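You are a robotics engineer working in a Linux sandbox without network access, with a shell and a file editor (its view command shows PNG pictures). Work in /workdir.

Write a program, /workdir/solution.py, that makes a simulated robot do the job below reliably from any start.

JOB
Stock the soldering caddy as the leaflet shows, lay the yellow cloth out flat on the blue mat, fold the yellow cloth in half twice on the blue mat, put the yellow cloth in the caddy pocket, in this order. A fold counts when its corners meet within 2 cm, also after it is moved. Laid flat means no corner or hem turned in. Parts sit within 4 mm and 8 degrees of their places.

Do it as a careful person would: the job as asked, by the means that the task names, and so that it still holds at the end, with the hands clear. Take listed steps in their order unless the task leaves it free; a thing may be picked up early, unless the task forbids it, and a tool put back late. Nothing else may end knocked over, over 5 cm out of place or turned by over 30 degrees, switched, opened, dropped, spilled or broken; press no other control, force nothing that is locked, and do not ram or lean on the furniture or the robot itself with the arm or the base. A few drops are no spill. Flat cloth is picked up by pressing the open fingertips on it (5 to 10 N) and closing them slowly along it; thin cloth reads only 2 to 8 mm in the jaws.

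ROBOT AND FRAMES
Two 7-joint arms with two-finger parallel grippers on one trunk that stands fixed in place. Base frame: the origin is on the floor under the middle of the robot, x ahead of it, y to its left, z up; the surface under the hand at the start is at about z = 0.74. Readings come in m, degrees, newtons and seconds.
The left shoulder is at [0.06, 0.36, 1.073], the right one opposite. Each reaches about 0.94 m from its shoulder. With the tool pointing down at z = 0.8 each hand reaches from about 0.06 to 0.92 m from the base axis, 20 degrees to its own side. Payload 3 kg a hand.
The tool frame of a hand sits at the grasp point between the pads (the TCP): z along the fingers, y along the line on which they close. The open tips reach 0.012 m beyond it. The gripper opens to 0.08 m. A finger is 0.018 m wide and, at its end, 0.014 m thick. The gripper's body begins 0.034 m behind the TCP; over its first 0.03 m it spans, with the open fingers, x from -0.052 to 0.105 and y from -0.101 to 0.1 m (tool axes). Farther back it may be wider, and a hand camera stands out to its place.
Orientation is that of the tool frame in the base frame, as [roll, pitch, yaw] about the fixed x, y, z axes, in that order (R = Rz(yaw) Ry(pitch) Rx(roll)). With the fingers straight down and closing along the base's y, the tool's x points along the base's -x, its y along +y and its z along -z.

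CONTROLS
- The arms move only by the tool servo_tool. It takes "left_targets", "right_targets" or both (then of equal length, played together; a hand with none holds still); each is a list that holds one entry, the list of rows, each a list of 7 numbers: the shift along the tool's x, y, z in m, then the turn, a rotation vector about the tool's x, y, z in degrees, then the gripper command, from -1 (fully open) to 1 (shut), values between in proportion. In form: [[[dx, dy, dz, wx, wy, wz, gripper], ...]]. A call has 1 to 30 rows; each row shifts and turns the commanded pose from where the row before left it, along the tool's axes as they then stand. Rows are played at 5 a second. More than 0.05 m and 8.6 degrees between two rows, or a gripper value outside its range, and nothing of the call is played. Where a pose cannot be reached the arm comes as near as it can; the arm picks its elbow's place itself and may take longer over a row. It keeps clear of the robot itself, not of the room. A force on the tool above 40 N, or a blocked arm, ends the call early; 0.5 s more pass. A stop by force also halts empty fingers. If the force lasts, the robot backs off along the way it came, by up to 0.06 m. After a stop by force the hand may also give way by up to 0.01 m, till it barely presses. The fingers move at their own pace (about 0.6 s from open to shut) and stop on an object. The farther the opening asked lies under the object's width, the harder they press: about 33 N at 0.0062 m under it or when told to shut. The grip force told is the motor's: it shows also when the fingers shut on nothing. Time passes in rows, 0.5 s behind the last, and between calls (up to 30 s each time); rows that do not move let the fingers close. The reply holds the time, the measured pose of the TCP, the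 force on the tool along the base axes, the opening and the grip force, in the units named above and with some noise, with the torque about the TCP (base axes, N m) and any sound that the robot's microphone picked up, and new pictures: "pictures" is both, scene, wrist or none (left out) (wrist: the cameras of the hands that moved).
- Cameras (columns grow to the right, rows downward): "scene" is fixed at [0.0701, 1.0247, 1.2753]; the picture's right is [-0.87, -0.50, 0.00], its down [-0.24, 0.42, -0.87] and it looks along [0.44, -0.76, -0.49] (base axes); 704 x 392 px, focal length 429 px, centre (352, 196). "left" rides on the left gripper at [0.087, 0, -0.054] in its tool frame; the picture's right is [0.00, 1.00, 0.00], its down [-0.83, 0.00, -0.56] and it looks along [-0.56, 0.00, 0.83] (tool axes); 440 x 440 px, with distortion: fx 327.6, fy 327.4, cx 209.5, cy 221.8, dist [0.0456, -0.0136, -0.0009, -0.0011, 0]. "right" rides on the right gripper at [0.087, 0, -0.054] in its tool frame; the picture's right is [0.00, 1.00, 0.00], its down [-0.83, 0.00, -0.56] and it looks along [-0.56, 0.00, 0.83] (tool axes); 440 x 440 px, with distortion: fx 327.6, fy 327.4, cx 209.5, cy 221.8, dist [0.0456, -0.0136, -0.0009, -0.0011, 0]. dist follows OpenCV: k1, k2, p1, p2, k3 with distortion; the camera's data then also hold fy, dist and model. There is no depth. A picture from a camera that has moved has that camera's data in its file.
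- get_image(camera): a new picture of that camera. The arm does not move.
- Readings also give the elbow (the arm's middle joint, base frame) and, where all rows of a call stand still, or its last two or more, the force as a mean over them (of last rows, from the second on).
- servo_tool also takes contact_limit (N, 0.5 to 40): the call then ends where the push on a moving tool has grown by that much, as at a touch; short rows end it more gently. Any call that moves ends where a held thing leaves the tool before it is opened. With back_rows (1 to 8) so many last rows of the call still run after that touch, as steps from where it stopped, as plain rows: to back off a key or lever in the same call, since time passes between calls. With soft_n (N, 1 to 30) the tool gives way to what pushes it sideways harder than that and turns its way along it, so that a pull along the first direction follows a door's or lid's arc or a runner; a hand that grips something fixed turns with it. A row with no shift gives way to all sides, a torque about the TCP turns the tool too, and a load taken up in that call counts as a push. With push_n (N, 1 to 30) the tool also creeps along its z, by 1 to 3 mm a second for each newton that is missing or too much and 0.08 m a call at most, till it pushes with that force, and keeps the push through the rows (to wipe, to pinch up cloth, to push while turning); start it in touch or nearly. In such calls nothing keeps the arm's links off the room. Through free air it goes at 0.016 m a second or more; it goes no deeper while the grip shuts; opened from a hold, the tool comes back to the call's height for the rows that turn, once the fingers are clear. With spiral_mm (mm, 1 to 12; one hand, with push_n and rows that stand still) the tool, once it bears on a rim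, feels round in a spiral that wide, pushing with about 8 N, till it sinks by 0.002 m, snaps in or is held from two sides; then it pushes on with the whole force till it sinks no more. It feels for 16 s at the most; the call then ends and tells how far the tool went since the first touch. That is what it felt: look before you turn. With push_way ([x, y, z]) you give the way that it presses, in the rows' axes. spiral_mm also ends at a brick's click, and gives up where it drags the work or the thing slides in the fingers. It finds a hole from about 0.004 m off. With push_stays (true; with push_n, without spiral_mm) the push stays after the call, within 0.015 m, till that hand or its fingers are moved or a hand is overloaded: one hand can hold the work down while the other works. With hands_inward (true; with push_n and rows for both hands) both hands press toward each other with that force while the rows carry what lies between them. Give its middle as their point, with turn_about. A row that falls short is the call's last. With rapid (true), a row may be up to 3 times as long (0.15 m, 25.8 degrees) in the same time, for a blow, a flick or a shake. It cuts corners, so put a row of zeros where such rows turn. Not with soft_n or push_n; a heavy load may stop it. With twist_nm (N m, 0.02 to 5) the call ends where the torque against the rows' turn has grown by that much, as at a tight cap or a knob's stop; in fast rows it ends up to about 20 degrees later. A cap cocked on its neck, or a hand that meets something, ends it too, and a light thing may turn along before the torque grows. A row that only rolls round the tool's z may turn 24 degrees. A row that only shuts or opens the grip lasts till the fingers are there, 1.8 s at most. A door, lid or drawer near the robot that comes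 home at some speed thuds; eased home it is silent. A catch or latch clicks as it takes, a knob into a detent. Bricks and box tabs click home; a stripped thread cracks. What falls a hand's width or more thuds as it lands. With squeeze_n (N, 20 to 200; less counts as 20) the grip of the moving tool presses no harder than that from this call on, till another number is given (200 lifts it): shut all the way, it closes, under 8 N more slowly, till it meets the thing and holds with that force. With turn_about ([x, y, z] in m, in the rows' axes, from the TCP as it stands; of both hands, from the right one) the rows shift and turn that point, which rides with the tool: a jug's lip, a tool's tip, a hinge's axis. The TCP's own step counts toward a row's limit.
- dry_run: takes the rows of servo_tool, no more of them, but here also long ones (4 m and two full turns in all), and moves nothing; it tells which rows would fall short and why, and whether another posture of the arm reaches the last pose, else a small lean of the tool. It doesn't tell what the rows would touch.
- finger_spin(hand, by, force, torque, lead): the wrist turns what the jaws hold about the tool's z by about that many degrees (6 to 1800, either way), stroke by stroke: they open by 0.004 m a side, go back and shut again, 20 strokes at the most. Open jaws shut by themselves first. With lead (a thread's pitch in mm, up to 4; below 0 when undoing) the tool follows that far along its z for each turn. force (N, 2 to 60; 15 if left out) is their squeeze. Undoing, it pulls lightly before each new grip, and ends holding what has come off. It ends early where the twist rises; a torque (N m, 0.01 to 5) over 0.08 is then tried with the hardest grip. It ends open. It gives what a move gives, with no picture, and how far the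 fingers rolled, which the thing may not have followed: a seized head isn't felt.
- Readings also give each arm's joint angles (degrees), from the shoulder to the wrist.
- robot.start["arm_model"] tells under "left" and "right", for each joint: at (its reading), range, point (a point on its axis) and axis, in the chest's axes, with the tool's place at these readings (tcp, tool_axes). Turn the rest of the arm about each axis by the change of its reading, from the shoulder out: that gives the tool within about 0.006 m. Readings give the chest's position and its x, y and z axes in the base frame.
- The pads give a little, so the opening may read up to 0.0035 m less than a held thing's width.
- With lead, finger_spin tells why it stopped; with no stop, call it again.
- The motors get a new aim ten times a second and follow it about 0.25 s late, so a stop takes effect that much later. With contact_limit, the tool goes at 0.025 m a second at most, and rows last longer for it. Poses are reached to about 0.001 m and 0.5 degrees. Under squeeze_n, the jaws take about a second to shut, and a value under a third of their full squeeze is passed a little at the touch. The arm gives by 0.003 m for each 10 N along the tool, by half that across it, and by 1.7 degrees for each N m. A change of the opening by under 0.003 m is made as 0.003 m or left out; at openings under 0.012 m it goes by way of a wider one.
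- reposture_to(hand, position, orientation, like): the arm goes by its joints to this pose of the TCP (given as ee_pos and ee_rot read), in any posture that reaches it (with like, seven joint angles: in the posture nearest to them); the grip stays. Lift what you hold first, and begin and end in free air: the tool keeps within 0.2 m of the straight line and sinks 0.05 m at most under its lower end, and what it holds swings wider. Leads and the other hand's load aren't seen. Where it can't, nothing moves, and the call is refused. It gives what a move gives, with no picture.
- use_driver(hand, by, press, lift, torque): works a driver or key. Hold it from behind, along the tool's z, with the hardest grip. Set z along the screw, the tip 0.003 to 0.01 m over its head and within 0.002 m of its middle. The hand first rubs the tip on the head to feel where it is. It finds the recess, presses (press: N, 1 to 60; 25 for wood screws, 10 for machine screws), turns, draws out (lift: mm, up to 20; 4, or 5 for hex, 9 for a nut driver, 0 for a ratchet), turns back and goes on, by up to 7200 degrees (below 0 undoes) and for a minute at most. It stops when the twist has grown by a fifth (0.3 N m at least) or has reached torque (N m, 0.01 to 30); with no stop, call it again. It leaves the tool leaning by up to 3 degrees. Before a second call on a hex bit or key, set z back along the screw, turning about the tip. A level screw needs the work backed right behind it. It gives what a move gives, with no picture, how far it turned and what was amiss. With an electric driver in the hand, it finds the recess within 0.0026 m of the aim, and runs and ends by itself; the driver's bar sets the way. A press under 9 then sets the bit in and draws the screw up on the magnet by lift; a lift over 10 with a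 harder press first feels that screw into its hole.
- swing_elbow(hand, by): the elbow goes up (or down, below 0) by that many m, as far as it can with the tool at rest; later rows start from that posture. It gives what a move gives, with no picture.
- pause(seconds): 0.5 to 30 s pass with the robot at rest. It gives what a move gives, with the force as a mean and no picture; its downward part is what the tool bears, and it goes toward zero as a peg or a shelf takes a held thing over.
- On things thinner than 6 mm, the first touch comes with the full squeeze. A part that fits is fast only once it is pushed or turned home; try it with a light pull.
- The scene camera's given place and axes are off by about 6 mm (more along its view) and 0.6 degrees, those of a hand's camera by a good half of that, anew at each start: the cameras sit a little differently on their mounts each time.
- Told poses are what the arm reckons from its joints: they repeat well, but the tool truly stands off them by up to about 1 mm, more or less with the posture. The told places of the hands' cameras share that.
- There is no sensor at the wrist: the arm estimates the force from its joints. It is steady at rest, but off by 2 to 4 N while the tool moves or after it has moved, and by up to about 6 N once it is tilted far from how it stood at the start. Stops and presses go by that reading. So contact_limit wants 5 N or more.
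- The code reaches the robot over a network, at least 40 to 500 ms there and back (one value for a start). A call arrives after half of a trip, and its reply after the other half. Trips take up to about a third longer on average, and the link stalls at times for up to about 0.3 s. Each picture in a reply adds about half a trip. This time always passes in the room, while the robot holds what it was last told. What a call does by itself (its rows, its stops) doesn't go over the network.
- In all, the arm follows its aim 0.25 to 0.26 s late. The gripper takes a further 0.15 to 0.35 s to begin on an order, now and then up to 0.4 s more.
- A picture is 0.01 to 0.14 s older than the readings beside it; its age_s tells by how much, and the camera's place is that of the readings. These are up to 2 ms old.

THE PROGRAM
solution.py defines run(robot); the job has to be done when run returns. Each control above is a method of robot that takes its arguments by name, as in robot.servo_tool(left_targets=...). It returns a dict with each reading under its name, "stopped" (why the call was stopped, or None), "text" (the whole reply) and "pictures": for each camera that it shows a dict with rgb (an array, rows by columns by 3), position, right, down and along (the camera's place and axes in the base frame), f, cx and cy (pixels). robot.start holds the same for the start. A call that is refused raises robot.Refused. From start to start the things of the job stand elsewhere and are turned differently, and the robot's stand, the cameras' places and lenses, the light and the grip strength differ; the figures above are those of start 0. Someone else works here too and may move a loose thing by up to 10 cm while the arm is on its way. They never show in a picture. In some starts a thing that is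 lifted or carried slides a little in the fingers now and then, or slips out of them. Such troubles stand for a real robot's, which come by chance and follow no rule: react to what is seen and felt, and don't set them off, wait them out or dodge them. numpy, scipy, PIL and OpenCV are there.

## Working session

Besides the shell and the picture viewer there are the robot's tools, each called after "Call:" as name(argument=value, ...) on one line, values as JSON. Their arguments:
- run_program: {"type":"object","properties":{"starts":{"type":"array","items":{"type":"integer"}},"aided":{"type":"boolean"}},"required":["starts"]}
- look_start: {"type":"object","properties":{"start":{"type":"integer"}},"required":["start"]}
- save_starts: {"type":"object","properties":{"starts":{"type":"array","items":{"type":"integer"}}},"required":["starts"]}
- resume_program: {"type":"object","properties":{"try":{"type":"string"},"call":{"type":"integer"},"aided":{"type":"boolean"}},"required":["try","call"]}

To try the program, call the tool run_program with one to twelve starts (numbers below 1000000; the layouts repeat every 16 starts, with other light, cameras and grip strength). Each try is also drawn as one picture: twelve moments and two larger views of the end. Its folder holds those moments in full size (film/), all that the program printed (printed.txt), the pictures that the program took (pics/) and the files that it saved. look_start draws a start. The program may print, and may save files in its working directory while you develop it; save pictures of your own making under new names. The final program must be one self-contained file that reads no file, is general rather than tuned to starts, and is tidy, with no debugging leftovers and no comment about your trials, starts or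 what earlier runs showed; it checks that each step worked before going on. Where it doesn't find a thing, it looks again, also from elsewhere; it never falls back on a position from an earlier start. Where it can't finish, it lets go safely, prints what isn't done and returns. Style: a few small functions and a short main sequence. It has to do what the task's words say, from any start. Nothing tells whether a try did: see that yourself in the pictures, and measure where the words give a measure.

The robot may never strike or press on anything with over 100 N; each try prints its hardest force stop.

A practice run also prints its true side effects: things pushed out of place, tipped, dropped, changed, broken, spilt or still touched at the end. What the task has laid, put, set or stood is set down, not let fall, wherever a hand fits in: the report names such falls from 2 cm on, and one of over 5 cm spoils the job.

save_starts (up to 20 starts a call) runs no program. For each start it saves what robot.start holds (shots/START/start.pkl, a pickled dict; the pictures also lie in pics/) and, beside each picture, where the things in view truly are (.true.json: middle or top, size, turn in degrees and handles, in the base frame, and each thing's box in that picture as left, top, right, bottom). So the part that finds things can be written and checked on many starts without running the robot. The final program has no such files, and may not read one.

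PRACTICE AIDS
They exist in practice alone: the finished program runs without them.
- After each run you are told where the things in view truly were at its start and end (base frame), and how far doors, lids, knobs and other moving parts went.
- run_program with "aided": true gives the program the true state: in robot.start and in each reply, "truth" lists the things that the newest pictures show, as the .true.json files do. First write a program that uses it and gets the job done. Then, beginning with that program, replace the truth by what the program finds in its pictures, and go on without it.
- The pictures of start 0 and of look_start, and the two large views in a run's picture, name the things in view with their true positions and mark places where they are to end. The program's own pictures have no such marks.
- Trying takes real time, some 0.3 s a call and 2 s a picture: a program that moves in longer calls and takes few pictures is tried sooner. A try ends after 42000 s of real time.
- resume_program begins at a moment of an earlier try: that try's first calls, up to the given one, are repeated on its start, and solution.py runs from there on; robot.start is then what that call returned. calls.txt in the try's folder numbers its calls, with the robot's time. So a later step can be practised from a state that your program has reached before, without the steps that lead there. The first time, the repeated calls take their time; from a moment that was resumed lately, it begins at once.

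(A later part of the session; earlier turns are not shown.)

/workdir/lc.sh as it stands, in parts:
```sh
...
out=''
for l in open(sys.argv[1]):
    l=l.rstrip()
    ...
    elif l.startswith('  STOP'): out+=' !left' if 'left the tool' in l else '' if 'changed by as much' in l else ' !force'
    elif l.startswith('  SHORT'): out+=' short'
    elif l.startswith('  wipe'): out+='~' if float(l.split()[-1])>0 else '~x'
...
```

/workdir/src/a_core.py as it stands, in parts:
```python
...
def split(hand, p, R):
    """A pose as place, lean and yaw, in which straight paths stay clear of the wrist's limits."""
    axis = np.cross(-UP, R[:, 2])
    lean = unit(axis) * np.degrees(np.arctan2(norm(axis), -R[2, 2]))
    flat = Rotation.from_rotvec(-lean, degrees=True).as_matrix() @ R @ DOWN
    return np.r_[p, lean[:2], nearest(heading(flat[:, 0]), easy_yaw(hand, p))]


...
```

Call:
run_program(starts=[640,641,642,643,644,646,648,650,651,652,653,655], aided=true)

```text
start 640: the program ran to its end; ended at 1147 s after 506 calls; force stops 0; side effects: none; picture: runs/039_start640/film.png
truly, at the start (base frame, m): cleaner bottle middle [0.698, 0.386, 0.796], turned -94.0 degrees; flux bottle middle [0.765, 0.28, 0.78], turned 42.0 degrees; solder paste jar middle [0.619, 0.386, 0.772], turned -90.0 degrees; solder tube middle [0.535, 0.329, 0.789], turned -87.0 degrees; tip tinner pot middle [0.555, 0.386, 0.767], turned -90.0 degrees; solder mask bottle middle [0.407, 0.283, 0.752], turned 90.0 degrees; swab box middle [0.486, 0.417, 0.788], turned 84.0 degrees; braid box middle [0.491, 0.32, 0.776], turned -90.0 degrees; yellow cloth middle [0.544, -0.3, 0.756], its own corners [[0.636, -0.247, 0.742], [0.602, -0.327, 0.741], [0.504, -0.332, 0.741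], [0.467, -0.223, 0.741]], 32% lying open; blue mat top [0.795, 0.095, 0.74], turned 90.0 degrees; caddy pocket top [0.585, 0.041, 0.754], turned -90.0 degrees; soldering caddy middle [0.585, 0.104, 0.761], turned -90.0 degrees; caddy board middle [0.585, 0.17, 0.75], turned -90.0 degrees; caddy leaflet middle [0.909, -0.014, 0.873], turned -92.0 degrees
truly, at the end (base frame, m): swab box middle [0.662, 0.175, 0.792], turned 91.0 degrees; yellow cloth middle [0.593, -0.267, 0.743], its own corners [[0.483, -0.44, 0.741], [0.418, -0.174, 0.741], [0.69, -0.091, 0.755], [0.765, -0.378, 0.755]], 96% lying open; caddy pocket top [0.585, 0.042, 0.754], turned -90.0 degrees; servo box middle [0.685, -0.61, 0.757], turned -87.0 degrees; soldering caddy middle [0.585, 0.105, 0.761], turned -90.0 degrees
truly, parts that move: brown carton left bottom flap turns from 90 (shut) to 0 (open) degrees: 0 at the start, 0 to 0 on the way, 0 at the end; brown carton front bottom flap turns from 90 (shut) to 0 (open) degrees: 0 at the start, 0 to 0 on the way, 0 at the end; brown carton left top flap turns from 90 (shut) to 0 (open) degrees: 0 at the start, 0 to 0 on the way, 0 at the end
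stock done 319.0
UNFINISHED time

start 641: the program ran to its end; ended at 1304 s after 555 calls; force stops 4, the hardest at 65 N; side effects: none; picture: runs/039_start641/film.png
truly, at the start (base frame, m): cleaner bottle middle [0.62, 0.485, 0.796], turned 93.0 degrees; flux bottle middle [0.615, 0.404, 0.79], turned -68.0 degrees; solder paste jar middle [0.519, 0.408, 0.772], turned -146.0 degrees; solder tube middle [0.556, 0.461, 0.789], turned -54.0 degrees; tip tinner pot middle [0.533, 0.529, 0.765], turned -121.0 degrees; solder mask bottle middle [0.408, 0.534, 0.776], turned 127.0 degrees; swab box middle [0.638, 0.538, 0.778], turned 165.0 degrees; braid box middle [0.36, 0.431, 0.749], turned -52.0 degrees; yellow cloth middle [0.592, -0.141, 0.757], its own corners [[0.702, -0.122, 0.744], [0.647, -0.193, 0.741], [0.547, -0.156, 0.741], [0.551, -0.037, 0.741]], 28% lying open; blue mat top [0.745, 0.195, 0.74], turned 90.0 degrees; caddy pocket top [0.535, 0.141, 0.754], turned -90.0 degrees; caddy leaflet middle [0.872, 0.161, 0.873], turned -104.0 degrees; servo box middle [0.635, -0.51, 0.757], turned -87.0 degrees
truly, at the end (base frame, m): cleaner bottle middle [0.612, 0.336, 0.8], turned 93.0 degrees; flux bottle middle [0.561, 0.274, 0.794], turned -128.0 degrees; solder paste jar middle [0.461, 0.273, 0.776], turned 154.0 degrees; solder tube middle [0.559, 0.336, 0.793], turned -38.0 degrees; tip tinner pot middle [0.46, 0.334, 0.771], turned -118.0 degrees; solder mask bottle middle [0.511, 0.335, 0.79], turned -158.0 degrees; swab box middle [0.613, 0.274, 0.792], turned 90.0 degrees; braid box middle [0.512, 0.274, 0.78], turned 90.0 degrees; yellow cloth middle [0.532, 0.129, 0.758], its own corners [[0.603,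 0.196, 0.771], [0.598, 0.183, 0.779], [0.594, 0.197, 0.755], [0.593, 0.191, 0.766]], 26% lying open; blue mat top [0.745, 0.195, 0.74], turned 90.0 degrees; caddy pocket top [0.535, 0.141, 0.754], turned -90.0 degrees; soldering caddy middle [0.535, 0.204, 0.761], turned -90.0 degrees; caddy board middle [0.535, 0.27, 0.75], turned -90.0 degrees; caddy leaflet middle [0.879, 0.163, 0.873], turned -101.0 degrees
truly, parts that move: brown carton left bottom flap turns from 90 (shut) to 0 (open) degrees: 0 at the start, 0 to 0 on the way, 0 at the end; brown carton left wall turns from 90 (shut) to 0 (open) degrees: 2 at the start, 2 to 2 on the way, 2 at the end; brown carton left top flap turns from 90 (shut) to 0 (open) degrees: 0 at the start, 0 to 0 on the way, 0 at the end; brown carton back bottom flap turns from 90 (shut) to 0 (open) degrees: 0 at the start, 0 to 0 on the way, 0 at the end
stock done 440.7
stow_cloth done 1303.3

start 642: the program ran to its end; ended at 1303 s after 601 calls; force stops 3, the hardest at 64 N; side effects: none; picture: runs/039_start642/film.png
truly, at the start (base frame, m): cleaner bottle middle [0.662, 0.561, 0.796], turned 57.0 degrees; flux bottle middle [0.697, 0.436, 0.78], turned -138.0 degrees; solder paste jar middle [0.571, 0.524, 0.772], turned -102.0 degrees; solder tube middle [0.462, 0.589, 0.779], turned 14.0 degrees; tip tinner pot middle [0.505, 0.536, 0.767], turned -90.0 degrees; solder mask bottle middle [0.591, 0.586, 0.776], turned 178.0 degrees; swab box middle [0.417, 0.637, 0.752], turned 169.0 degrees; braid box middle [0.359, 0.456, 0.749], turned 122.0 degrees; yellow cloth middle [0.565, -0.078, 0.758], its own corners [[0.669, -0.064, 0.745], [0.614, -0.122, 0.741], [0.529, -0.1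, 0.741], [0.509, 0.001, 0.741]], 29% lying open; blue mat top [0.745, 0.245, 0.74], turned 90.0 degrees; caddy pocket top [0.535, 0.191, 0.754], turned -90.0 degrees; soldering caddy middle [0.535, 0.254, 0.761], turned -90.0 degrees; caddy board middle [0.535, 0.32, 0.75], turned -90.0 degrees; caddy leaflet middle [0.862, 0.332, 0.873], turned -91.0 degrees
truly, at the end (base frame, m): cleaner bottle middle [0.612, 0.387, 0.8], turned 56.0 degrees; flux bottle middle [0.561, 0.324, 0.794], turned -138.0 degrees; solder paste jar middle [0.459, 0.324, 0.776], turned -71.0 degrees; solder tube middle [0.561, 0.386, 0.793], turned 14.0 degrees; tip tinner pot middle [0.46, 0.386, 0.771], turned -89.0 degrees; solder mask bottle middle [0.512, 0.386, 0.79], turned -152.0 degrees; swab box middle [0.613, 0.325, 0.792], turned 90.0 degrees; braid box middle [0.512, 0.325, 0.78], turned 90.0 degrees; yellow cloth middle [0.527, -0.128, 0.745], its own corners [[0.486, 0.064, 0.741], [0.557, -0.136, 0.762], [0.462, -0.166, 0.741], [0.676, -0.113, 0.759]], 60% lying open; blue mat top [0.745, 0.245, 0.74], turned 90.0 degrees; caddy pocket top [0.535, 0.192, 0.754], turned -90.0 degrees; logger box middle [0.475, -0.46, 0.76], turned -87.0 degrees; servo box middle [0.635, -0.46, 0.757], turned -87.0 degrees; soldering caddy middle [0.535, 0.255, 0.761], turned -90.0 degrees; brown carton left bottom flap middle [0.435, -0.62, 0.748], turned to 0.0 degrees (shut 90.0, open 0.0); brown carton left wall middle [0.515, -0.62, 0.748], turned to 2.0 degrees (shut 90.0, open 0.0)
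truly, parts that move: brown carton left bottom flap turns from 90 (shut) to 0 (open) degrees: 0 at the start, 0 to 0 on the way, 0 at the end; brown carton left wall turns from 90 (shut) to 0 (open) degrees: 2 at the start, 2 to 2 on the way, 2 at the end; brown carton back bottom flap turns from 90 (shut) to 0 (open) degrees: 0 at the start, 0 to 0 on the way, 0 at the end; brown carton back wall turns from 90 (shut) to 0 (open) degrees: 178 at the start, 178 to 178 on the way, 178 at the end; brown carton left top flap turns from 90 (shut) to 0 (open) degrees: 0 at the start, 0 to 0 on the way, 0 at the end
stock done 496.5
UNFINISHED time

start 643: the program ran to its end; ended at 1379 s after 567 calls; force stops 2, the hardest at 55 N; side effects: none; picture: runs/039_start643/film.png
truly, at the start (base frame, m): cleaner bottle middle [0.581, 0.386, 0.796], turned -90.0 degrees; flux bottle middle [0.676, 0.287, 0.754], turned 89.0 degrees; solder paste jar middle [0.514, 0.46, 0.757], turned 4.0 degrees; solder tube middle [0.579, 0.439, 0.779], turned 136.0 degrees; tip tinner pot middle [0.454, 0.431, 0.764], turned -66.0 degrees; solder mask bottle middle [0.436, 0.347, 0.786], turned -58.0 degrees; swab box middle [0.502, 0.327, 0.788], turned 70.0 degrees; braid box middle [0.372, 0.38, 0.776], turned -116.0 degrees; yellow cloth middle [0.447, -0.254, 0.762], its own corners [[0.544, -0.235, 0.741], [0.485, -0.3, 0.741], [0.408, -0.291, 0.741], [0.458, -0.149, 0.76]], 22% lying open; blue mat top [0.695, 0.095, 0.74], turned 90.0 degrees; caddy pocket top [0.485, 0.041, 0.754], turned -90.0 degrees; soldering caddy middle [0.485, 0.104, 0.761], turned -90.0 degrees; caddy board middle [0.485, 0.17, 0.75], turned -90.0 degrees; caddy leaflet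 middle [0.793, -0.002, 0.873], turned -83.0 degrees
truly, at the end (base frame, m): cleaner bottle middle [0.563, 0.235, 0.8], turned -90.0 degrees; flux bottle middle [0.511, 0.175, 0.794], turned -13.0 degrees; solder paste jar middle [0.412, 0.174, 0.776], turned -162.0 degrees; solder tube middle [0.511, 0.236, 0.793], turned 136.0 degrees; tip tinner pot middle [0.411, 0.237, 0.771], turned -65.0 degrees; solder mask bottle middle [0.463, 0.236, 0.79], turned -58.0 degrees; swab box middle [0.563, 0.174, 0.792], turned 90.0 degrees; braid box middle [0.463, 0.175, 0.78], turned -90.0 degrees; yellow cloth middle [0.485, 0.023, 0.758], its own corners [[0.564, 0.084, 0.77], [0.539, 0.076, 0.778], [0.548, 0.089, 0.755], [0.556, 0.072, 0.77]], 26% lying open; blue mat top [0.695, 0.095, 0.74], turned 90.0 degrees; caddy pocket top [0.485, 0.041, 0.754], turned -90.0 degrees; soldering caddy middle [0.485, 0.104, 0.761], turned -90.0 degrees; caddy board middle [0.485, 0.17, 0.75], turned -90.0 degrees; caddy leaflet middle [0.793, -0.002, 0.873], turned -83.0 degrees
truly, parts that move: brown carton left top flap turns from 90 (shut) to 0 (open) degrees: 0 at the start, 0 to 0 on the way, 0 at the end; brown carton front top flap turns from 90 (shut) to 0 (open) degrees: 0 at the start, 0 to 0 on the way, 0 at the end; brown carton left bottom flap turns from 90 (shut) to 0 (open) degrees: 0 at the start, 0 to 0 on the way, 0 at the end; brown carton front bottom flap turns from 90 (shut) to 0 (open) degrees: 0 at the start, 0 to 0 on the way, 0 at the end
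stock done 425.8
UNFINISHED time

start 644: the program ran to its end; ended at 1792 s after 686 calls; force stops 14, the hardest at 176 N; side effects: none; picture: runs/039_start644/film.png
truly, at the start (base frame, m): cleaner bottle middle [0.534, 0.547, 0.76], turned -11.0 degrees; flux bottle middle [0.585, 0.339, 0.78], turned -31.0 degrees; solder paste jar middle [0.469, 0.436, 0.772], turned -90.0 degrees; solder tube middle [0.491, 0.521, 0.75], turned 180.0 degrees; tip tinner pot middle [0.376, 0.491, 0.762], turned 155.0 degrees; solder mask bottle middle [0.308, 0.431, 0.786], turned -23.0 degrees; swab box middle [0.26, 0.534, 0.761], turned -48.0 degrees; braid box middle [0.28, 0.377, 0.772], turned 175.0 degrees; yellow cloth middle [0.441, -0.191, 0.756], its own corners [[0.527, -0.11, 0.743], [0.511, -0.207, 0.741], [0.411, -0.234, 0.741], [0.356, -0.118, 0.751]], 32% lying open; blue mat top [0.645, 0.145, 0.74], turned 90.0 degrees; caddy pocket top [0.435, 0.091, 0.754], turned -90.0 degrees; soldering caddy middle [0.435, 0.154, 0.761], turned -90.0 degrees; caddy leaflet middle [0.772, 0.101, 0.873], turned -106.0 degrees; caddy board middle [0.435, 0.22, 0.75], turned -90.0 degrees
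truly, at the end (base frame, m): cleaner bottle middle [0.512, 0.286, 0.8], turned -40.0 degrees; flux bottle middle [0.46, 0.225, 0.794], turned -32.0 degrees; solder paste jar middle [0.469, 0.436, 0.772], turned -90.0 degrees; solder tube middle [0.491, 0.521, 0.75], turned 180.0 degrees; tip tinner pot middle [0.376, 0.491, 0.762], turned 155.0 degrees; solder mask bottle middle [0.308, 0.431, 0.786], turned -23.0 degrees; swab box middle [0.512, 0.225, 0.792], turned -90.0 degrees; braid box middle [0.28, 0.377, 0.772], turned 175.0 degrees; yellow cloth middle [0.671, -0.147, 0.755], its own corners [[0.586, 0.009, 0.748], [0.711, -0.185, 0.745], [0.803, -0.24, 0.741], [0.669, -0.091, 0.751]], 27% lying open; blue mat top [0.645, 0.145, 0.74], turned 90.0 degrees; caddy pocket top [0.435, 0.091, 0.754], turned -90.0 degrees; soldering caddy middle [0.435, 0.154, 0.761], turned -90.0 degrees; caddy board middle [0.435, 0.22, 0.75], turned -90.0 degrees; caddy leaflet middle [0.837, 0.025, 0.873], turned -131.0 degrees
truly, parts that move: brown carton left wall turns from 90 (shut) to 0 (open) degrees: 2 at the start, 2 to 2 on the way, 2 at the end; brown carton left top flap turns from 90 (shut) to 0 (open) degrees: 0 at the start, 0 to 0 on the way, 0 at the end; brown carton left bottom flap turns from 90 (shut) to 0 (open) degrees: 0 at the start, 0 to 0 on the way, 0 at the end; brown carton front top flap turns from 90 (shut) to 0 (open) degrees: 0 at the start, 0 to 0 on the way, 0 at the end
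UNFINISHED stock time
UNFINISHED time

start 646: the program ran to its end; ended at 1220 s after 512 calls; force stops 0; side effects: none; picture: runs/039_start646/film.png
truly, at the start (base frame, m): cleaner bottle middle [0.717, 0.423, 0.76], turned -42.0 degrees; flux bottle middle [0.688, 0.24, 0.78], turned 131.0 degrees; solder paste jar middle [0.372, 0.405, 0.757], turned -141.0 degrees; solder tube middle [0.61, 0.346, 0.789], turned 146.0 degrees; tip tinner pot middle [0.572, 0.274, 0.767], turned 154.0 degrees; solder mask bottle middle [0.484, 0.261, 0.786], turned -13.0 degrees; swab box middle [0.529, 0.35, 0.788], turned -70.0 degrees; braid box middle [0.476, 0.35, 0.776], turned -70.0 degrees; yellow cloth middle [0.498, -0.24, 0.76], its own corners [[0.6, -0.232, 0.742], [0.534, -0.287, 0.741], [0.444, -0.23, 0.741], [0.542, -0.165, 0.749]], 24% lying open; blue mat top [0.745, 0.045, 0.74], turned 90.0 degrees; caddy pocket top [0.535, -0.009, 0.754], turned -90.0 degrees; soldering caddy middle [0.535, 0.054, 0.761], turned -90.0 degrees; caddy board middle [0.535, 0.12, 0.75], turned -90.0 degrees; caddy leaflet middle [0.87, 0.01, 0.873], turned -92.0 degrees
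truly, at the end (base frame, m): cleaner bottle middle [0.612, 0.186, 0.8], turned -131.0 degrees; flux bottle middle [0.561, 0.124, 0.794], turned 116.0 degrees; solder paste jar middle [0.46, 0.124, 0.776], turned 34.0 degrees; solder tube middle [0.559, 0.187, 0.793], turned 146.0 degrees; tip tinner pot middle [0.459, 0.185, 0.771], turned 110.0 degrees; solder mask bottle middle [0.511, 0.186, 0.79], turned -13.0 degrees; swab box middle [0.612, 0.124, 0.792], turned -90.0 degrees; braid box middle [0.513, 0.124, 0.78], turned -90.0 degrees; yellow cloth middle [0.453, -0.38, 0.746], its own corners [[0.551, -0.291, 0.741], [0.495, -0.554, 0.741], [0.543, -0.441, 0.761], [0.404, -0.203, 0.756]], 52% lying open; blue mat top [0.745, 0.045, 0.74], turned 90.0 degrees; caddy pocket top [0.534, -0.009, 0.754], turned -90.0 degrees; logger box middle [0.475, -0.66, 0.76], turned -87.0 degrees; servo box middle [0.635, -0.66, 0.757], turned -87.0 degrees; brown carton left bottom flap middle [0.435, -0.82, 0.748], turned to 0.0 degrees (shut 90.0, open 0.0); brown carton left wall middle [0.515, -0.82, 0.748], turned to 2.0 degrees (shut 90.0, open 0.0); soldering caddy middle [0.534, 0.054, 0.761], turned -90.0 degrees
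truly, parts that move: brown carton left bottom flap turns from 90 (shut) to 0 (open) degrees: 0 at the start, 0 to 0 on the way, 0 at the end; brown carton left wall turns from 90 (shut) to 0 (open) degrees: 2 at the start, 2 to 2 on the way, 2 at the end; brown carton front bottom flap turns from 90 (shut) to 0 (open) degrees: 0 at the start, 0 to 0 on the way, 0 at the end; brown carton left top flap turns from 90 (shut) to 0 (open) degrees: 0 at the start, 0 to 0 on the way, 0 at the end
stock done 396.0
UNFINISHED time

start 648: the program ran to its end; ended at 1250 s after 513 calls; force stops 2, the hardest at 226 N; side effects: none; picture: runs/039_start648/film.png
truly, at the start (base frame, m): cleaner bottle middle [0.539, 0.45, 0.796], turned 8.0 degrees; flux bottle middle [0.589, 0.323, 0.78], turned 11.0 degrees; solder paste jar middle [0.375, 0.45, 0.772], turned 70.0 degrees; solder tube middle [0.449, 0.485, 0.779], turned -25.0 degrees; tip tinner pot middle [0.49, 0.373, 0.767], turned -20.0 degrees; solder mask bottle middle [0.256, 0.371, 0.752], turned -89.0 degrees; swab box middle [0.391, 0.367, 0.788], turned 5.0 degrees; braid box middle [0.262, 0.426, 0.749], turned 95.0 degrees; yellow cloth middle [0.496, -0.202, 0.757], its own corners [[0.587, -0.156, 0.749], [0.549, -0.227, 0.741], [0.441, -0.249, 0.741], [0.394, -0.144, 0.741]], 25% lying open; blue mat top [0.645, 0.145, 0.74], turned 90.0 degrees; caddy pocket top [0.435, 0.091, 0.754], turned -90.0 degrees; soldering caddy middle [0.435, 0.154, 0.761], turned -90.0 degrees; caddy board middle [0.435, 0.22, 0.75], turned -90.0 degrees; caddy leaflet middle [0.751, 0.06, 0.873], turned -98.0 degrees
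truly, at the end (base frame, m): cleaner bottle middle [0.512, 0.285, 0.8], turned 8.0 degrees; flux bottle middle [0.461, 0.224, 0.794], turned 11.0 degrees; solder paste jar middle [0.36, 0.223, 0.776], turned 101.0 degrees; solder tube middle [0.46, 0.286, 0.793], turned -25.0 degrees; tip tinner pot middle [0.359, 0.286, 0.771], turned 11.0 degrees; solder mask bottle middle [0.411, 0.286, 0.79], turned 40.0 degrees; swab box middle [0.511, 0.224, 0.792], turned 90.0 degrees; braid box middle [0.412, 0.223, 0.78], turned 90.0 degrees; yellow cloth middle [0.434, -0.167, 0.748], its own corners [[0.602, -0.185, 0.741], [0.404, -0.301, 0.741], [0.362, -0.147, 0.741], [0.502, -0.067, 0.768]], 59% lying open; blue mat top [0.645, 0.145, 0.74], turned 90.0 degrees; caddy pocket top [0.434, 0.091, 0.754], turned -90.0 degrees; logger box middle [0.375, -0.56, 0.76], turned -87.0 degrees; servo box middle [0.535, -0.56, 0.757], turned -87.0 degrees; soldering caddy middle [0.434, 0.154, 0.761], turned -90.0 degrees; caddy board middle [0.435, 0.22, 0.75], turned -90.0 degrees
truly, parts that move: brown carton left wall turns from 90 (shut) to 0 (open) degrees: 2 at the start, 2 to 2 on the way, 2 at the end; brown carton left top flap turns from 90 (shut) to 0 (open) degrees: 0 at the start, 0 to 0 on the way, 0 at the end; brown carton left bottom flap turns from 90 (shut) to 0 (open) degrees: 0 at the start, 0 to 0 on the way, 0 at the end
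stock done 431.2
UNFINISHED time

start 650: the program ran to its end; ended at 834 s after 370 calls; force stops 0; side effects: none; picture: runs/039_start650/film.png
truly, at the start (base frame, m): cleaner bottle middle [0.579, 0.349, 0.796], turned -91.0 degrees; flux bottle middle [0.681, 0.302, 0.754], turned -89.0 degrees; solder paste jar middle [0.512, 0.286, 0.772], turned -163.0 degrees; solder tube middle [0.526, 0.421, 0.75], turned 0.0 degrees; tip tinner pot middle [0.332, 0.237, 0.763], turned 77.0 degrees; solder mask bottle middle [0.303, 0.314, 0.752], turned -90.0 degrees; swab box middle [0.42, 0.268, 0.788], turned -129.0 degrees; braid box middle [0.471, 0.389, 0.766], turned -160.0 degrees; yellow cloth middle [0.463, -0.244, 0.758], its own corners [[0.574, -0.269, 0.743], [0.504, -0.306, 0.741], [0.412, -0.228, 0.741], [0.5, -0.181, 0.761]], 28% lying open; blue mat top [0.695, 0.045, 0.74], turned 90.0 degrees; caddy pocket top [0.485, -0.009, 0.754], turned -90.0 degrees; soldering caddy middle [0.485, 0.054, 0.761], turned -90.0 degrees; caddy board middle [0.485, 0.12, 0.75], turned -90.0 degrees; caddy leaflet middle [0.807, 0.129, 0.873], turned -93.0 degrees
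truly, at the end (base frame, m): cleaner bottle middle [0.563, 0.186, 0.8], turned -91.0 degrees; flux bottle middle [0.511, 0.124, 0.794], turned -168.0 degrees; solder paste jar middle [0.411, 0.124, 0.776], turned 137.0 degrees; solder tube middle [0.51, 0.186, 0.793], turned -40.0 degrees; tip tinner pot middle [0.41, 0.186, 0.771], turned 76.0 degrees; solder mask bottle middle [0.463, 0.186, 0.79], turned -57.0 degrees; swab box middle [0.562, 0.125, 0.792], turned -90.0 degrees; braid box middle [0.462, 0.124, 0.78], turned -90.0 degrees; yellow cloth middle [0.491, -0.023, 0.759], its own corners [[0.561, 0.049, 0.755], [0.562, 0.031, 0.755], [0.549, 0.054, 0.77], [0.562, 0.048, 0.763]], 26% lying open; blue mat top [0.695, 0.045, 0.74], turned 90.0 degrees; caddy pocket top [0.485, -0.009, 0.754], turned -90.0 degrees; soldering caddy middle [0.485, 0.054, 0.761], turned -90.0 degrees; caddy board middle [0.485, 0.12, 0.75], turned -90.0 degrees; caddy leaflet middle [0.807, 0.129, 0.873], turned -93.0 degrees
truly, parts that move: brown carton left top flap turns from 90 (shut) to 0 (open) degrees: 0 at the start, 0 to 0 on the way, 0 at the end
stock done 507.1
stow_cloth done 833.0

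start 651: the program ran to its end; ended at 1206 s after 503 calls; force stops 0; side effects: none; picture: runs/039_start651/film.png
truly, at the start (base frame, m): cleaner bottle middle [0.631, 0.436, 0.796], turned -90.0 degrees; flux bottle middle [0.69, 0.359, 0.78], turned -88.0 degrees; solder paste jar middle [0.58, 0.371, 0.772], turned -48.0 degrees; solder tube middle [0.55, 0.483, 0.779], turned 134.0 degrees; tip tinner pot middle [0.501, 0.413, 0.767], turned -70.0 degrees; solder mask bottle middle [0.352, 0.442, 0.752], turned -89.0 degrees; swab box middle [0.447, 0.486, 0.778], turned -11.0 degrees; braid box middle [0.38, 0.337, 0.772], turned 28.0 degrees; yellow cloth middle [0.539, -0.233, 0.762], its own corners [[0.631, -0.21, 0.741], [0.572, -0.283, 0.741], [0.487, -0.229, 0.743], [0.583, -0.169, 0.744]], 20% lying open; blue mat top [0.745, 0.145, 0.74], turned 90.0 degrees; caddy pocket top [0.535, 0.091, 0.754], turned -90.0 degrees; soldering caddy middle [0.535, 0.154, 0.761], turned -90.0 degrees; caddy board middle [0.535, 0.22, 0.75], turned -90.0 degrees; caddy leaflet middle [0.837, 0.224, 0.873], turned -91.0 degrees
truly, at the end (base frame, m): cleaner bottle middle [0.613, 0.286, 0.8], turned -90.0 degrees; flux bottle middle [0.561, 0.224, 0.794], turned -88.0 degrees; solder paste jar middle [0.462, 0.223, 0.776], turned -109.0 degrees; solder tube middle [0.561, 0.286, 0.793], turned 135.0 degrees; tip tinner pot middle [0.462, 0.285, 0.771], turned -70.0 degrees; solder mask bottle middle [0.512, 0.285, 0.79], turned 62.0 degrees; swab box middle [0.613, 0.223, 0.792], turned 90.0 degrees; braid box middle [0.512, 0.223, 0.78], turned 90.0 degrees; yellow cloth middle [0.502, -0.245, 0.75], its own corners [[0.637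, -0.151, 0.752], [0.486, -0.311, 0.741], [0.577, -0.258, 0.751], [0.388, -0.107, 0.748]], 46% lying open; blue mat top [0.745, 0.145, 0.74], turned 90.0 degrees; caddy pocket top [0.535, 0.091, 0.754], turned -90.0 degrees; logger box middle [0.475, -0.56, 0.76], turned -87.0 degrees; brown carton left bottom flap middle [0.435, -0.72, 0.748], turned to 0.0 degrees (shut 90.0, open 0.0); soldering caddy middle [0.535, 0.154, 0.761], turned -90.0 degrees; caddy board middle [0.535, 0.22, 0.75], turned -90.0 degrees
truly, parts that move: brown carton left bottom flap turns from 90 (shut) to 0 (open) degrees: 0 at the start, 0 to 0 on the way, 0 at the end; brown carton left wall turns from 90 (shut) to 0 (open) degrees: 2 at the start, 2 to 2 on the way, 2 at the end; brown carton front bottom flap turns from 90 (shut) to 0 (open) degrees: 0 at the start, 0 to 0 on the way, 0 at the end; brown carton left top flap turns from 90 (shut) to 0 (open) degrees: 0 at the start, 0 to 0 on the way, 0 at the end
stock done 377.9
UNFINISHED time

start 652: the program ran to its end; ended at 1543 s after 606 calls; force stops 0; side effects: none; picture: runs/039_start652/film.png
truly, at the start (base frame, m): cleaner bottle middle [0.518, 0.394, 0.796], turned 92.0 degrees; flux bottle middle [0.674, 0.236, 0.76], turned 77.0 degrees; solder paste jar middle [0.454, 0.368, 0.772], turned 30.0 degrees; solder tube middle [0.339, 0.251, 0.779], turned -178.0 degrees; tip tinner pot middle [0.448, 0.439, 0.763], turned -122.0 degrees; solder mask bottle middle [0.303, 0.368, 0.752], turned 90.0 degrees; swab box middle [0.357, 0.487, 0.752], turned -13.0 degrees; braid box middle [0.391, 0.32, 0.776], turned -90.0 degrees; yellow cloth middle [0.419, -0.246, 0.758], its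 own corners [[0.525, -0.221, 0.741], [0.464, -0.294, 0.741], [0.392, -0.264, 0.741], [0.363, -0.153, 0.741]], 29% lying open; blue mat top [0.695, 0.095, 0.74], turned 90.0 degrees; caddy pocket top [0.485, 0.041, 0.754], turned -90.0 degrees; soldering caddy middle [0.485, 0.104, 0.761], turned -90.0 degrees; caddy board middle [0.485, 0.17, 0.75], turned -90.0 degrees; caddy leaflet middle [0.8, 0.062, 0.873], turned -90.0 degrees
truly, at the end (base frame, m): cleaner bottle middle [0.562, 0.237, 0.8], turned 24.0 degrees; flux bottle middle [0.511, 0.173, 0.794], turned 9.0 degrees; solder paste jar middle [0.41, 0.174, 0.776], turned 60.0 degrees; solder tube middle [0.512, 0.236, 0.793], turned -133.0 degrees; tip tinner pot middle [0.411, 0.236, 0.771], turned -120.0 degrees; solder mask bottle middle [0.463, 0.237, 0.79], turned 140.0 degrees; swab box middle [0.563, 0.174, 0.792], turned -90.0 degrees; braid box middle [0.463, 0.174, 0.78], turned -90.0 degrees; yellow cloth middle [0.488, -0.28, 0.743], its own corners [[0.586, -0.095, 0.741], [0.342, -0.204, 0.741], [0.382, -0.443, 0.744], [0.66, -0.385, 0.741]], 93% lying open; blue mat top [0.695, 0.095, 0.74], turned 90.0 degrees; caddy pocket top [0.485, 0.041, 0.754], turned -90.0 degrees; logger box middle [0.425, -0.61, 0.76], turned -87.0 degrees; servo box middle [0.585, -0.61, 0.757], turned -87.0 degrees; brown carton left bottom flap middle [0.385, -0.77, 0.748], turned to 0.0 degrees (shut 90.0, open 0.0); brown carton left wall middle [0.465, -0.77, 0.748], turned to 2.0 degrees (shut 90.0, open 0.0); brown carton left top flap middle [0.545, -0.77, 0.748], turned to 0.0 degrees (shut 90.0, open 0.0)
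truly, parts that move: brown carton left bottom flap turns from 90 (shut) to 0 (open) degrees: 0 at the start, 0 to 0 on the way, 0 at the end; brown carton left wall turns from 90 (shut) to 0 (open) degrees: 2 at the start, 2 to 2 on the way, 2 at the end; brown carton left top flap turns from 90 (shut) to 0 (open) degrees: 0 at the start, 0 to 0 on the way, 0 at the end
stock done 713.3
UNFINISHED time

start 653: the program ran to its end; ended at 1755 s after 722 calls; force stops 0; side effects: none; picture: runs/039_start653/film.png
truly, at the start (base frame, m): cleaner bottle middle [0.745, 0.404, 0.76], turned 88.0 degrees; flux bottle middle [0.685, 0.239, 0.78], turned 94.0 degrees; solder paste jar middle [0.537, 0.326, 0.772], turned -156.0 degrees; solder tube middle [0.42, 0.435, 0.779], turned 99.0 degrees; tip tinner pot middle [0.505, 0.386, 0.767], turned -90.0 degrees; solder mask bottle middle [0.614, 0.414, 0.786], turned 162.0 degrees; swab box middle [0.432, 0.38, 0.788], turned -47.0 degrees; braid box middle [0.441, 0.32, 0.776], turned -90.0 degrees; yellow cloth middle [0.567, -0.191, 0.759], its own corners [[0.673, -0.178, 0.741], [0.602, -0.247, 0.741], [0.518, -0.182, 0.741], [0.623, -0.124, 0.755]], 27% lying open; blue mat top [0.745, 0.095, 0.74], turned 90.0 degrees; caddy pocket top [0.535, 0.041, 0.754], turned -90.0 degrees; soldering caddy middle [0.535, 0.104, 0.761], turned -90.0 degrees; caddy board middle [0.535, 0.17, 0.75], turned -90.0 degrees
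truly, at the end (base frame, m): cleaner bottle middle [0.612, 0.236, 0.8], turned 34.0 degrees; flux bottle middle [0.562, 0.175, 0.794], turned 109.0 degrees; solder paste jar middle [0.614, 0.62, 0.762], turned -156.0 degrees; solder tube middle [0.562, 0.236, 0.793], turned 99.0 degrees; tip tinner pot middle [0.594, 0.48, 0.757], turned -90.0 degrees; solder mask bottle middle [0.654, 0.541, 0.776], turned 163.0 degrees; swab box middle [0.613, 0.174, 0.792], turned -90.0 degrees; braid box middle [0.48, 0.317, 0.759], turned -84.0 degrees; yellow cloth middle [0.545, -0.272, 0.742], its own corners [[0.41, -0.427, 0.748], [0.389, -0.142, 0.741], [0.676, -0.115, 0.75], [0.702, -0.399, 0.747]], 97% lying open; blue mat top [0.745, 0.095, 0.74], turned 90.0 degrees; caddy pocket top [0.535, 0.041, 0.754], turned -90.0 degrees; servo box middle [0.635, -0.61, 0.757], turned -87.0 degrees; soldering caddy middle [0.535, 0.104, 0.761], turned -90.0 degrees; caddy board middle [0.535, 0.17, 0.75], turned -90.0 degrees
truly, parts that move: brown carton left wall turns from 90 (shut) to 0 (open) degrees: 2 at the start, 2 to 2 on the way, 2 at the end; brown carton left top flap turns from 90 (shut) to 0 (open) degrees: 0 at the start, 0 to 0 on the way, 0 at the end; brown carton front top flap turns from 90 (shut) to 0 (open) degrees: 0 at the start, 0 to 0 on the way, 0 at the end
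UNFINISHED not in the caddy: braid box, mask bottle, tinner pot, paste jar
UNFINISHED time

start 655: the program ran to its end; ended at 1312 s after 584 calls; force stops 1, the hardest at 50 N; side effects: none; picture: runs/039_start655/film.png
truly, at the start (base frame, m): cleaner bottle middle [0.528, 0.49, 0.76], turned -178.0 degrees; flux bottle middle [0.613, 0.294, 0.78], turned -179.0 degrees; solder paste jar middle [0.462, 0.368, 0.772], turned -2.0 degrees; solder tube middle [0.469, 0.32, 0.789], turned -90.0 degrees; tip tinner pot middle [0.405, 0.386, 0.767], turned -90.0 degrees; solder mask bottle middle [0.252, 0.348, 0.752], turned 90.0 degrees; swab box middle [0.3, 0.476, 0.752], turned 47.0 degrees; braid box middle [0.341, 0.32, 0.776], turned -90.0 degrees; yellow cloth middle [0.385, -0.214, 0.756], its own corners [[0.501, -0.205, 0.743], [0.434, -0.26, 0.741], [0.289, -0.224, 0.741], [0.328, -0.104, 0.741]], 31% lying open; blue mat top [0.645, 0.095, 0.74], turned 90.0 degrees; caddy pocket top [0.435, 0.041, 0.754], turned -90.0 degrees; soldering caddy middle [0.435, 0.104, 0.761], turned -90.0 degrees; caddy board middle [0.435, 0.17, 0.75], turned -90.0 degrees; caddy leaflet middle [0.758, 0.18, 0.873], turned -86.0 degrees
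truly, at the end (base frame, m): cleaner bottle middle [0.512, 0.236, 0.8], turned -101.0 degrees; flux bottle middle [0.46, 0.174, 0.794], turned -148.0 degrees; solder paste jar middle [0.361, 0.174, 0.776], turned -62.0 degrees; solder tube middle [0.461, 0.236, 0.793], turned -88.0 degrees; tip tinner pot middle [0.361, 0.235, 0.771], turned -90.0 degrees; solder mask bottle middle [0.412, 0.236, 0.79], turned 146.0 degrees; swab box middle [0.512, 0.173, 0.792], turned 90.0 degrees; braid box middle [0.412, 0.174, 0.78], turned -90.0 degrees; yellow cloth middle [0.514, -0.262, 0.742], its own corners [[0.603, -0.073, 0.746], [0.352, -0.166, 0.742], [0.419, -0.442, 0.744], [0.696, -0.351, 0.751]], 97% lying open; blue mat top [0.645, 0.095, 0.74], turned 90.0 degrees; caddy pocket top [0.435, 0.041, 0.754], turned -90.0 degrees; logger box middle [0.375, -0.61, 0.76], turned -87.0 degrees; servo box middle [0.535, -0.61, 0.757], turned -87.0 degrees; brown carton left top flap middle [0.495, -0.77, 0.748], turned to 0.0 degrees (shut 90.0, open 0.0); soldering caddy middle [0.435, 0.104, 0.761], turned -90.0 degrees; caddy board middle [0.435, 0.17, 0.75], turned -90.0 degrees
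truly, parts that move: brown carton left wall turns from 90 (shut) to 0 (open) degrees: 2 at the start, 2 to 2 on the way, 2 at the end; brown carton left top flap turns from 90 (shut) to 0 (open) degrees: 0 at the start, 0 to 0 on the way, 0 at the end; brown carton left bottom flap turns from 90 (shut) to 0 (open) degrees: 0 at the start, 0 to 0 on the way, 0 at the end
stock done 483.0
UNFINISHED time
```

```bash
cd /workdir
./lc.sh 039 640 641 642 643 646 650 | cut -c1-260
```

```text
== 640
== 641
== 642
== 643
== 646
== 650Traceback (most recent call last):
  File "<stdin>", line 13, in <module>
ValueError: could not convert string to float: 'swab'
Traceback (most recent call last):
  File "<stdin>", line 13, in <module>
ValueError: could not convert string to float: 'swab'
Traceback (most recent call last):
  File "<stdin>", line 13, in <module>
ValueError: could not convert string to float: 'swab'
Traceback (most recent call last):
  File "<stdin>", line 13, in <module>
ValueError: could not convert string to float: 'swab'
Traceback (most recent call last):
  File "<stdin>", line 13, in <module>
ValueError: could not convert string to float: 'swab'
Traceback (most recent call last):
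  File "<stdin>", line 13, in <module>
ValueError: could not convert string to float: 'swab'
```

```bash
cd /workdir && python3 - <<'E'
s=open('lc.sh').read()
s=s.replace("for l in open(sys.argv[1]):","T=open(sys.argv[1]).read()\nfor l in T[max(T.find('END stock'),0):].split('\\n'):")
s=s.replace("    elif l.startswith('  SHORT')","    elif l.startswith('  ENDED'): out+=' ended'\n    elif l.startswith('  REGRIP'): out+=' regrip'\n    elif l.startswith('  fetch'): out+=' FETCH'\n    elif l.startswith('  hem lacks'): out+=' lacks%d'%(1000*float(l.split()[2]))\n    elif l.startswith('  SHORT')")
open('lc.sh','w').write(s)
E
grep -h "^END" runs/039_*/log.txt | awk '{printf "%s %s/%s  ", $2,$4,$6} NR%2==0{print ""}'; ./lc.sh 039 640 641 642 643 646 650 | cut -c1-330
```

```text
stock 319.0/913  stow_cloth 1146.6/5382  
stock 440.7/1214  stow_cloth 1303.3/5769  
stock 496.5/1403  stow_cloth 1303.4/5708  
stock 425.8/1145  stow_cloth 1378.9/6233  
stock 978.7/2441  stow_cloth 1792.3/7044  
stock 396.0/1095  stow_cloth 1219.8/5824  
stock 431.2/1135  stow_cloth 1249.6/5669  
stock 507.1/1303  stow_cloth 833.0/3126  
stock 377.9/1045  stow_cloth 1205.7/5575  
stock 713.3/1864  stow_cloth 1543.2/5852  
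stock 913.3/2369  stow_cloth 1754.9/6984  
stock 483.0/1337  stow_cloth 1311.6/5685  
== 640
0.32
0.32 P0.4 w2.8/4.0 T126-272 F short
0.4 P1.3 w4.0/2.8 T199-217 F
0.64 P1.7 short regrip w2.4/1.8 T134-281 F
0.36 SWr w2.6
0.38 P1.4 short !left w9.2/4.0 T254-263 N
0.44 SWrtop regrip w2.2
0.45 P0.8 w3.6/3.6 T132-144 F
0.67 P1.3 w2.8/4.2 T179-252 F
0.92 z7,14,4,5 s266 [a0.93 288,282 m18 d26] >0.92 z7,14,4,5 s266 [a0.94 291,283 m17 d20]~~ short short short short >0.93 z7,14,4,5 s266 [a0.94 291,283 m17 d21]~ short short short >0.93 z7,14,4,5 s266 [a0.94 291,283 m17 d21] rm69 [a0.94 291,283 m17 d21] P3.0 w8.6/3.6 T256-277 F
0.99 z1,1,14,17 s288 [a0.97 289,292 m4 d6] >0.99 z1,1,14,17 s288 [a0.99 291,293 m4 d4] rm45 [a0.99 291,293 m4 d4]
   AIM off [-2.3,-2.7] len [288,288] z [1,17,1,14] w 0.044 open 0.99 w2.8/2.8 T258-259 ONCE gaps [7,11,293,293,297,298] z [14,12,18,23] folded? [2.1,-0,1.8,0] missing [6,4,1,2] 0.991 lacks-2 w5.8/5.0 T117-126 TWICE gaps [13,14,15,24,24,29] z [17,4,1,25] folded? [4.5,-0.7,4.1,0.5] missing [5,2,2,3] 1.021 regrip w3.8/0.0 FAILED TW
0.26 SWrtop w3.8
0.41 P0.4 w4.0/2.2 T176-261 F
0.87 z1,21,16,12 s206 [a0.87 269,279 m24 d19] >0.87 z1,21,16,12 s206 [a0.88 283,280 m23 d19]~~x >0.88 z1,20,16,12 s208 [a0.88 271,280 m24 d19]~~x >0.87 z1,20,16,12 s210 [a0.88 271,280 m24 d19] rm35 [a0.88 271,280 m24 d19] P2.3 w3.6/2.2 T209-217 F short
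0.74 P2.5 w3.0/2.8 T255-280 N
0.94 z7,16,1,1 s262 [a0.94 281,291 m6 d5] >0.94 z7,16,1,1 s262 [a0.94 279,291 m8 d7]~ short short short >0.94 z7,16,1,1 s262 [a0.95 280,292 m7 d6] rm45 [a0.95 280,292 m7 d6] P2.3 w3.2/2.8 T236-235 F
== 641
0.28
0.28 SWr w4.8 short
0.47 P0.6 !left w10.1/2.9 T186-226 F
0.55 P1.9 w2.5/4.6 T206-256 F
0.5 P1.7 !force !force w3.2/2.9 T257-279 N
0.91 z1,1,13,1 s237 [a0.91 264,293 m6 d4] >0.91 z1,1,13,1 s237 [a0.92 269,293 m6 d3]~~ >0.92 z1,1,13,1 s236 [a0.93 268,294 m5 d4] rm57 [a0.93 268,294 m5 d4] P3.9 w8.2/3.6 T269-281 F
0.98 z1,12,2,12 s279 [a0.98 289,295 m6 d6] >0.98 z1,12,2,12 s279 [a0.98 289,296 m6 d6]~ short >0.98 z1,12,1,12 s280 [a0.98 289,295 m6 d6] rm49 [a0.98 289,295 m6 d6]
   AIM off [5.6,1.5] len [290,292] z [12,1,12,1] w 0.044 open 0.98 !force !left !left w2.9/2.7 T259-260 ONCE gaps [2,16,289,289,294,294] z [2,1,2,17] folded? [3,2,2.6,0.2] missing [4,5,1,1] 1.006 lacks4 w5.3/2.3 T116-126 TWICE gaps [2,9,10,25,32,34] z [1,2,5,1] folded? [8.1,0.5,5,-1.5] missing [9,5,4,5] 1.023 w6.3/3.8 stack gaps
0.28 FETCH w8.4 short
0.27 FETCH w4.6
0.35 P1.0 w4.2/3.2 T240-280 F
0.45 P1.2 !force w10.7/2.1 T129-141 F
0.7 P1.9 short w2.9/2.1 T193-224 F
0.98 z4,1,6,1 s277 [a0.98 293,291 m11 d7] >0.98 z4,1,6,1 s277 [a0.98 295,291 m11 d7]~~ short >1.0 z8,1,6,1 s280 [a1.00 296,294 m9 d6]~~ >1.0 z8,1,6,1 s280 [a1.00 296,294 m9 d6] rm58 [a1.00 296,294 m9 d6] P3.1 w2.5/2.5 T272-281 F
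1.0 z4,15,13,10 s282 [a0.97 287,295 m5 d3] >1.0 z4,15,13,10 s282 [a1.00 293,295 m6 d4]~ >1.0 z4,15,13,10 s282 [a1.00 293,295 m3 d2] rm49 [a1.00 293,295 m3 d2]
   AIM off [-3.4,0.5] len [282,288] z [15,4,10,13] w 0.044 open 1.0 !left w2.9/2.9 T259-264 ONCE gaps [18,18,294,294,295,295] z [6,20,18,1] folded? [5.3,-1,2.6,-0.2] missing [3,4,1,0] 1.004 lacks-2 w5.9/6.5 T119-129 TWICE gaps [9,13,15,15,19,28] z [16,24,1,12] folded? [4.1,-1.5,4.1,0.8] missing [2,3,2,4] 1.016 w8.6/6.1 stack gap
== 642
0.29
0.29 SWr w3.8 short
0.36 P0.7 w11.2/2.3 T181-201 F
0.99 z5,1,1,8 s279 [a0.98 294,291 m10 d8] >0.99 z5,1,1,8 s279 [a0.99 296,292 m8 d8]~ >0.99 z1,1,1,8 s284 [a0.99 296,292 m5 d3] rm61 [a0.99 296,292 m5 d3]
   AIM off [-1.5,-0.3] len [294,293] z [1,8,1,1] w 0.044 open 0.99 w2.3/3.1 T254-259 ONCE gaps [4,7,289,291,292,294] z [8,7,4,10] folded? [2.6,0.9,4.6,-0.8] missing [4,3,1,1] 1.008 lacks2 !force !force w3.1/4.1 FAILED
0.49 SWrtop w2.2 !left
0.34 P0.0 !force w3.4/2.0 T190-242 F
0.5 P1.5 w3.2/4.0 T234-256 F short
0.97 z13,1,1,12 s281 [a0.97 290,290 m6 d5] >0.97 z13,1,1,12 s281 [a0.99 293,292 m3 d3] rm47 [a0.99 293,292 m3 d3]
   AIM off [-1.3,0.6] len [289,290] z [1,12,13,1] w 0.044 open 0.97 w3.1/2.3 T255-263 ONCE gaps [9,15,286,289,292,295] z [19,11,2,15] folded? [4.7,1.2,3.7,-1.6] missing [7,5,2,1] 1.003 lacks-2 w4.5/2.2 T118-128 TWICE gaps [19,20,20,29,31,34] z [12,1,8,28] folded? [6.4,3.2,5.5,0.7] missing [9,2,1,5] 1.039 w8.6/7.6 stack gaps [18,
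0.29 FETCH w2.2
0.31 P0.3 !left w4.1/3.8 T147-146 F
0.65 P0.9 w3.8/4.3 T178-183 F
0.69 P1.8 w7.2/4.0 T202-210 F
0.95 z13,14,8,1 s269 [a0.95 293,288 m22 d15] >0.95 z13,14,8,1 s269 [a0.97 294,289 m20 d14]~ >0.98 z12,14,7,1 s279 [a0.99 294,293 m11 d7]~ short~ short >0.98 z12,12,7,1 s279 [a0.99 294,293 m11 d8] rm51 [a0.99 294,293 m11 d8] P2.9 w2.2/3.4 T258-271 F
0.98 z1,2,1,18 s278 [a0.98 288,294 m12 d9] >0.98 z1,2,1,18 s278 [a0.99 291,295 m10 d7]~ short >0.98 z1,2,1,18 s282 [a0.99 292,295 m6 d4] rm40 [a0.99 292,295 m6 d4]
   AIM off [2,-4] len [295,281] z [2,1,18,1] w 0.044 open 0.98 w3.1/2.9 T259-263 ONCE gaps [8,20,282,288,293,298] z [9,11,12,22] folded? [7.2,2.3,2.4,1.9] missing [4,1,1,1] 1.016
0.52 SWrtop short regrip w4.5 short
0.34 P0.5 w4.0/3.8 T201-235 F
== 643
0.22
0.22 SWr w4.0 short
0.35 P1.0 !left w5.3/4.0 T203-212 F
0.51 P2.0 w2.0/3.0 T266-280 F short
0.97 z1,21,5,1 s265 [a0.96 289,293 m17 d12] >0.97 z1,21,5,1 s265 [a0.97 290,294 m15 d11]~~ >0.98 z1,22,5,1 s270 [a0.98 291,293 m8 d7]~~~ >0.98 z1,21,5,1 s274 [a0.98 291,293 m7 d6] rm4 [a0.98 291,293 m7 d6]
   AIM off [2,-1.4] len [293,284] z [1,5,21,1] w 0.044 open 0.98 w3.0/2.3 T251-252 ONCE gaps [3,20,284,286,294,297] z [7,24,9,7] folded? [2.9,4.1,-2,-0.2] missing [6,5,2,1] 1.0 lacks6 w3.0/4.6 FAILED
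0.46 SWrtop short regrip w3.3
0.34 P0.4 short w3.6/5.6 T181-206 F
0.32 P0.4 !left w2.6/9.9 T207-212 ended F
0.48 SWltop short short regrip w2.3
0.31 P0.3 w3.3/2.0 T150-158 F
0.66 P0.9 !force w1.7/2.6 T241-259 N
0.79 P0.5 !force w2.6/3.0 T210-209 N
0.75 P0.8 w8.6/3.6 T155-183 F
0.81 P1.8 w4.0/2.3 T208-241 F short
0.59 P0.5 w3.6/2.3 T162-164 F
0.83 P2.3 w3.6/2.3 T230-243 F
0.88 z4,10,6,22 s208 [a0.88 289,266 m23 d16] >0.88 z4,10,6,22 s208 [a0.88 289,267 m24 d16]~~ short >1.0 z15,14,6,21 s279 [a1.00 291,296 m6 d3] rm31 [a1.00 291,296 m6 d3]
   AIM off [-1.4,3.8] len [281,290] z [15,14,21,6] w 0.044 open 1.0 w3.0/3.0 T257-256 short ONCE gaps [10,21,283,283,294,295] z [1,16,11,1] folded? [2.6,2.5,-1.1,2.6] missing [4,6,1,2] 1.005 lacks2 w5.0/2.3 T118-128 TWICE gaps [15,17,23,26,30,31] z [8,25,1,12] folded? [4.7,4.4,3.8,1.3] missing [3,4,3,8] 1.032 short w4.3/7.3 stac
== 646
0.24
0.24 SWr w5.1 short
0.36 P-0.1 !left w2.9/4.4 ended T188-280 N
0.52 P0.2 !left w4.2/2.7 T135-136 F
0.58 P0.2 w8.0/6.1 ended ended ended ended ended ended ended ended ended ended ended ended ended ended ended ended ended ended ended ended T151-175 ended ended ended N short
0.66 P1.9 w2.9/1.7 T148-148 F
0.63 P1.0 w7.0/3.2 T143-161 N
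0.35 SWr w3.0 short
0.31 P-0.0 short regrip w0.0/4.0 FAILED short
0.29 SWr w6.8 short
0.34 P0.5 short !left w4.0/4.0 !left T163-226 F
0.35 SWr w2.7 short
0.39 P0.9 w3.4/3.2 T197-228 F short
0.71 P1.9 w4.9/2.1 T229-237 F
0.97 z11,15,17,20 s271 [a0.97 292,289 m7 d5] >0.97 z11,15,17,20 s271 [a0.98 293,289 m6 d4]~ short short short >0.97 z11,15,17,20 s271 [a0.98 293,290 m6 d4] rm36 [a0.98 293,290 m6 d4]
   AIM off [1.7,-0.9] len [285,282] z [11,20,15,17] w 0.044 open 0.97 !left w2.9/2.3 T248-252 short ONCE gaps [25,26,268,279,283,296] z [19,21,1,1] folded? [2.8,1.8,0.6,0.6] missing [4,7,2,2] 0.998 lacks-1 w2.9/2.3 FAILED
0.46 SWrtop short regrip w2.3
0.4 P0.6 !left w12.0/3.2 T230-279 F
0.49 SWr w3.0
0.49 P0.3 w3.4/3.8 T205-280 F
== 650
0.28
0.28 SWr w1.9
0.37 P0.1 w3.4/4.7 T196-217 F
0.52 P2.3 w2.8/2.8 T276-280 F short
1.0 z1,12,14,1 s289 [a0.98 292,292 m7 d5] >1.0 z1,12,14,1 s289 [a0.99 294,293 m5 d3]~ short short short short >1.0 z1,12,14,1 s289 [a0.99 294,293 m5 d3] rm47 [a0.99 294,293 m5 d3]
   AIM off [-1.1,-2.6] len [289,290] z [14,1,12,1] w 0.044 open 1.0 !left w2.5/2.5 T259-258 ONCE gaps [9,13,290,294,295,299] z [1,13,14,6] folded? [3.3,1.8,-0.1,0.2] missing [5,4,2,1] 1.003 lacks10 w4.3/1.9 T110-119 TWICE gaps [10,15,23,23,24,27] z [1,1,8,10] folded? [4.9,-2.8,8.5,-2.1] missing [7,4,5,8] 1.004 w3.1/4.7 FAILED sh
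```

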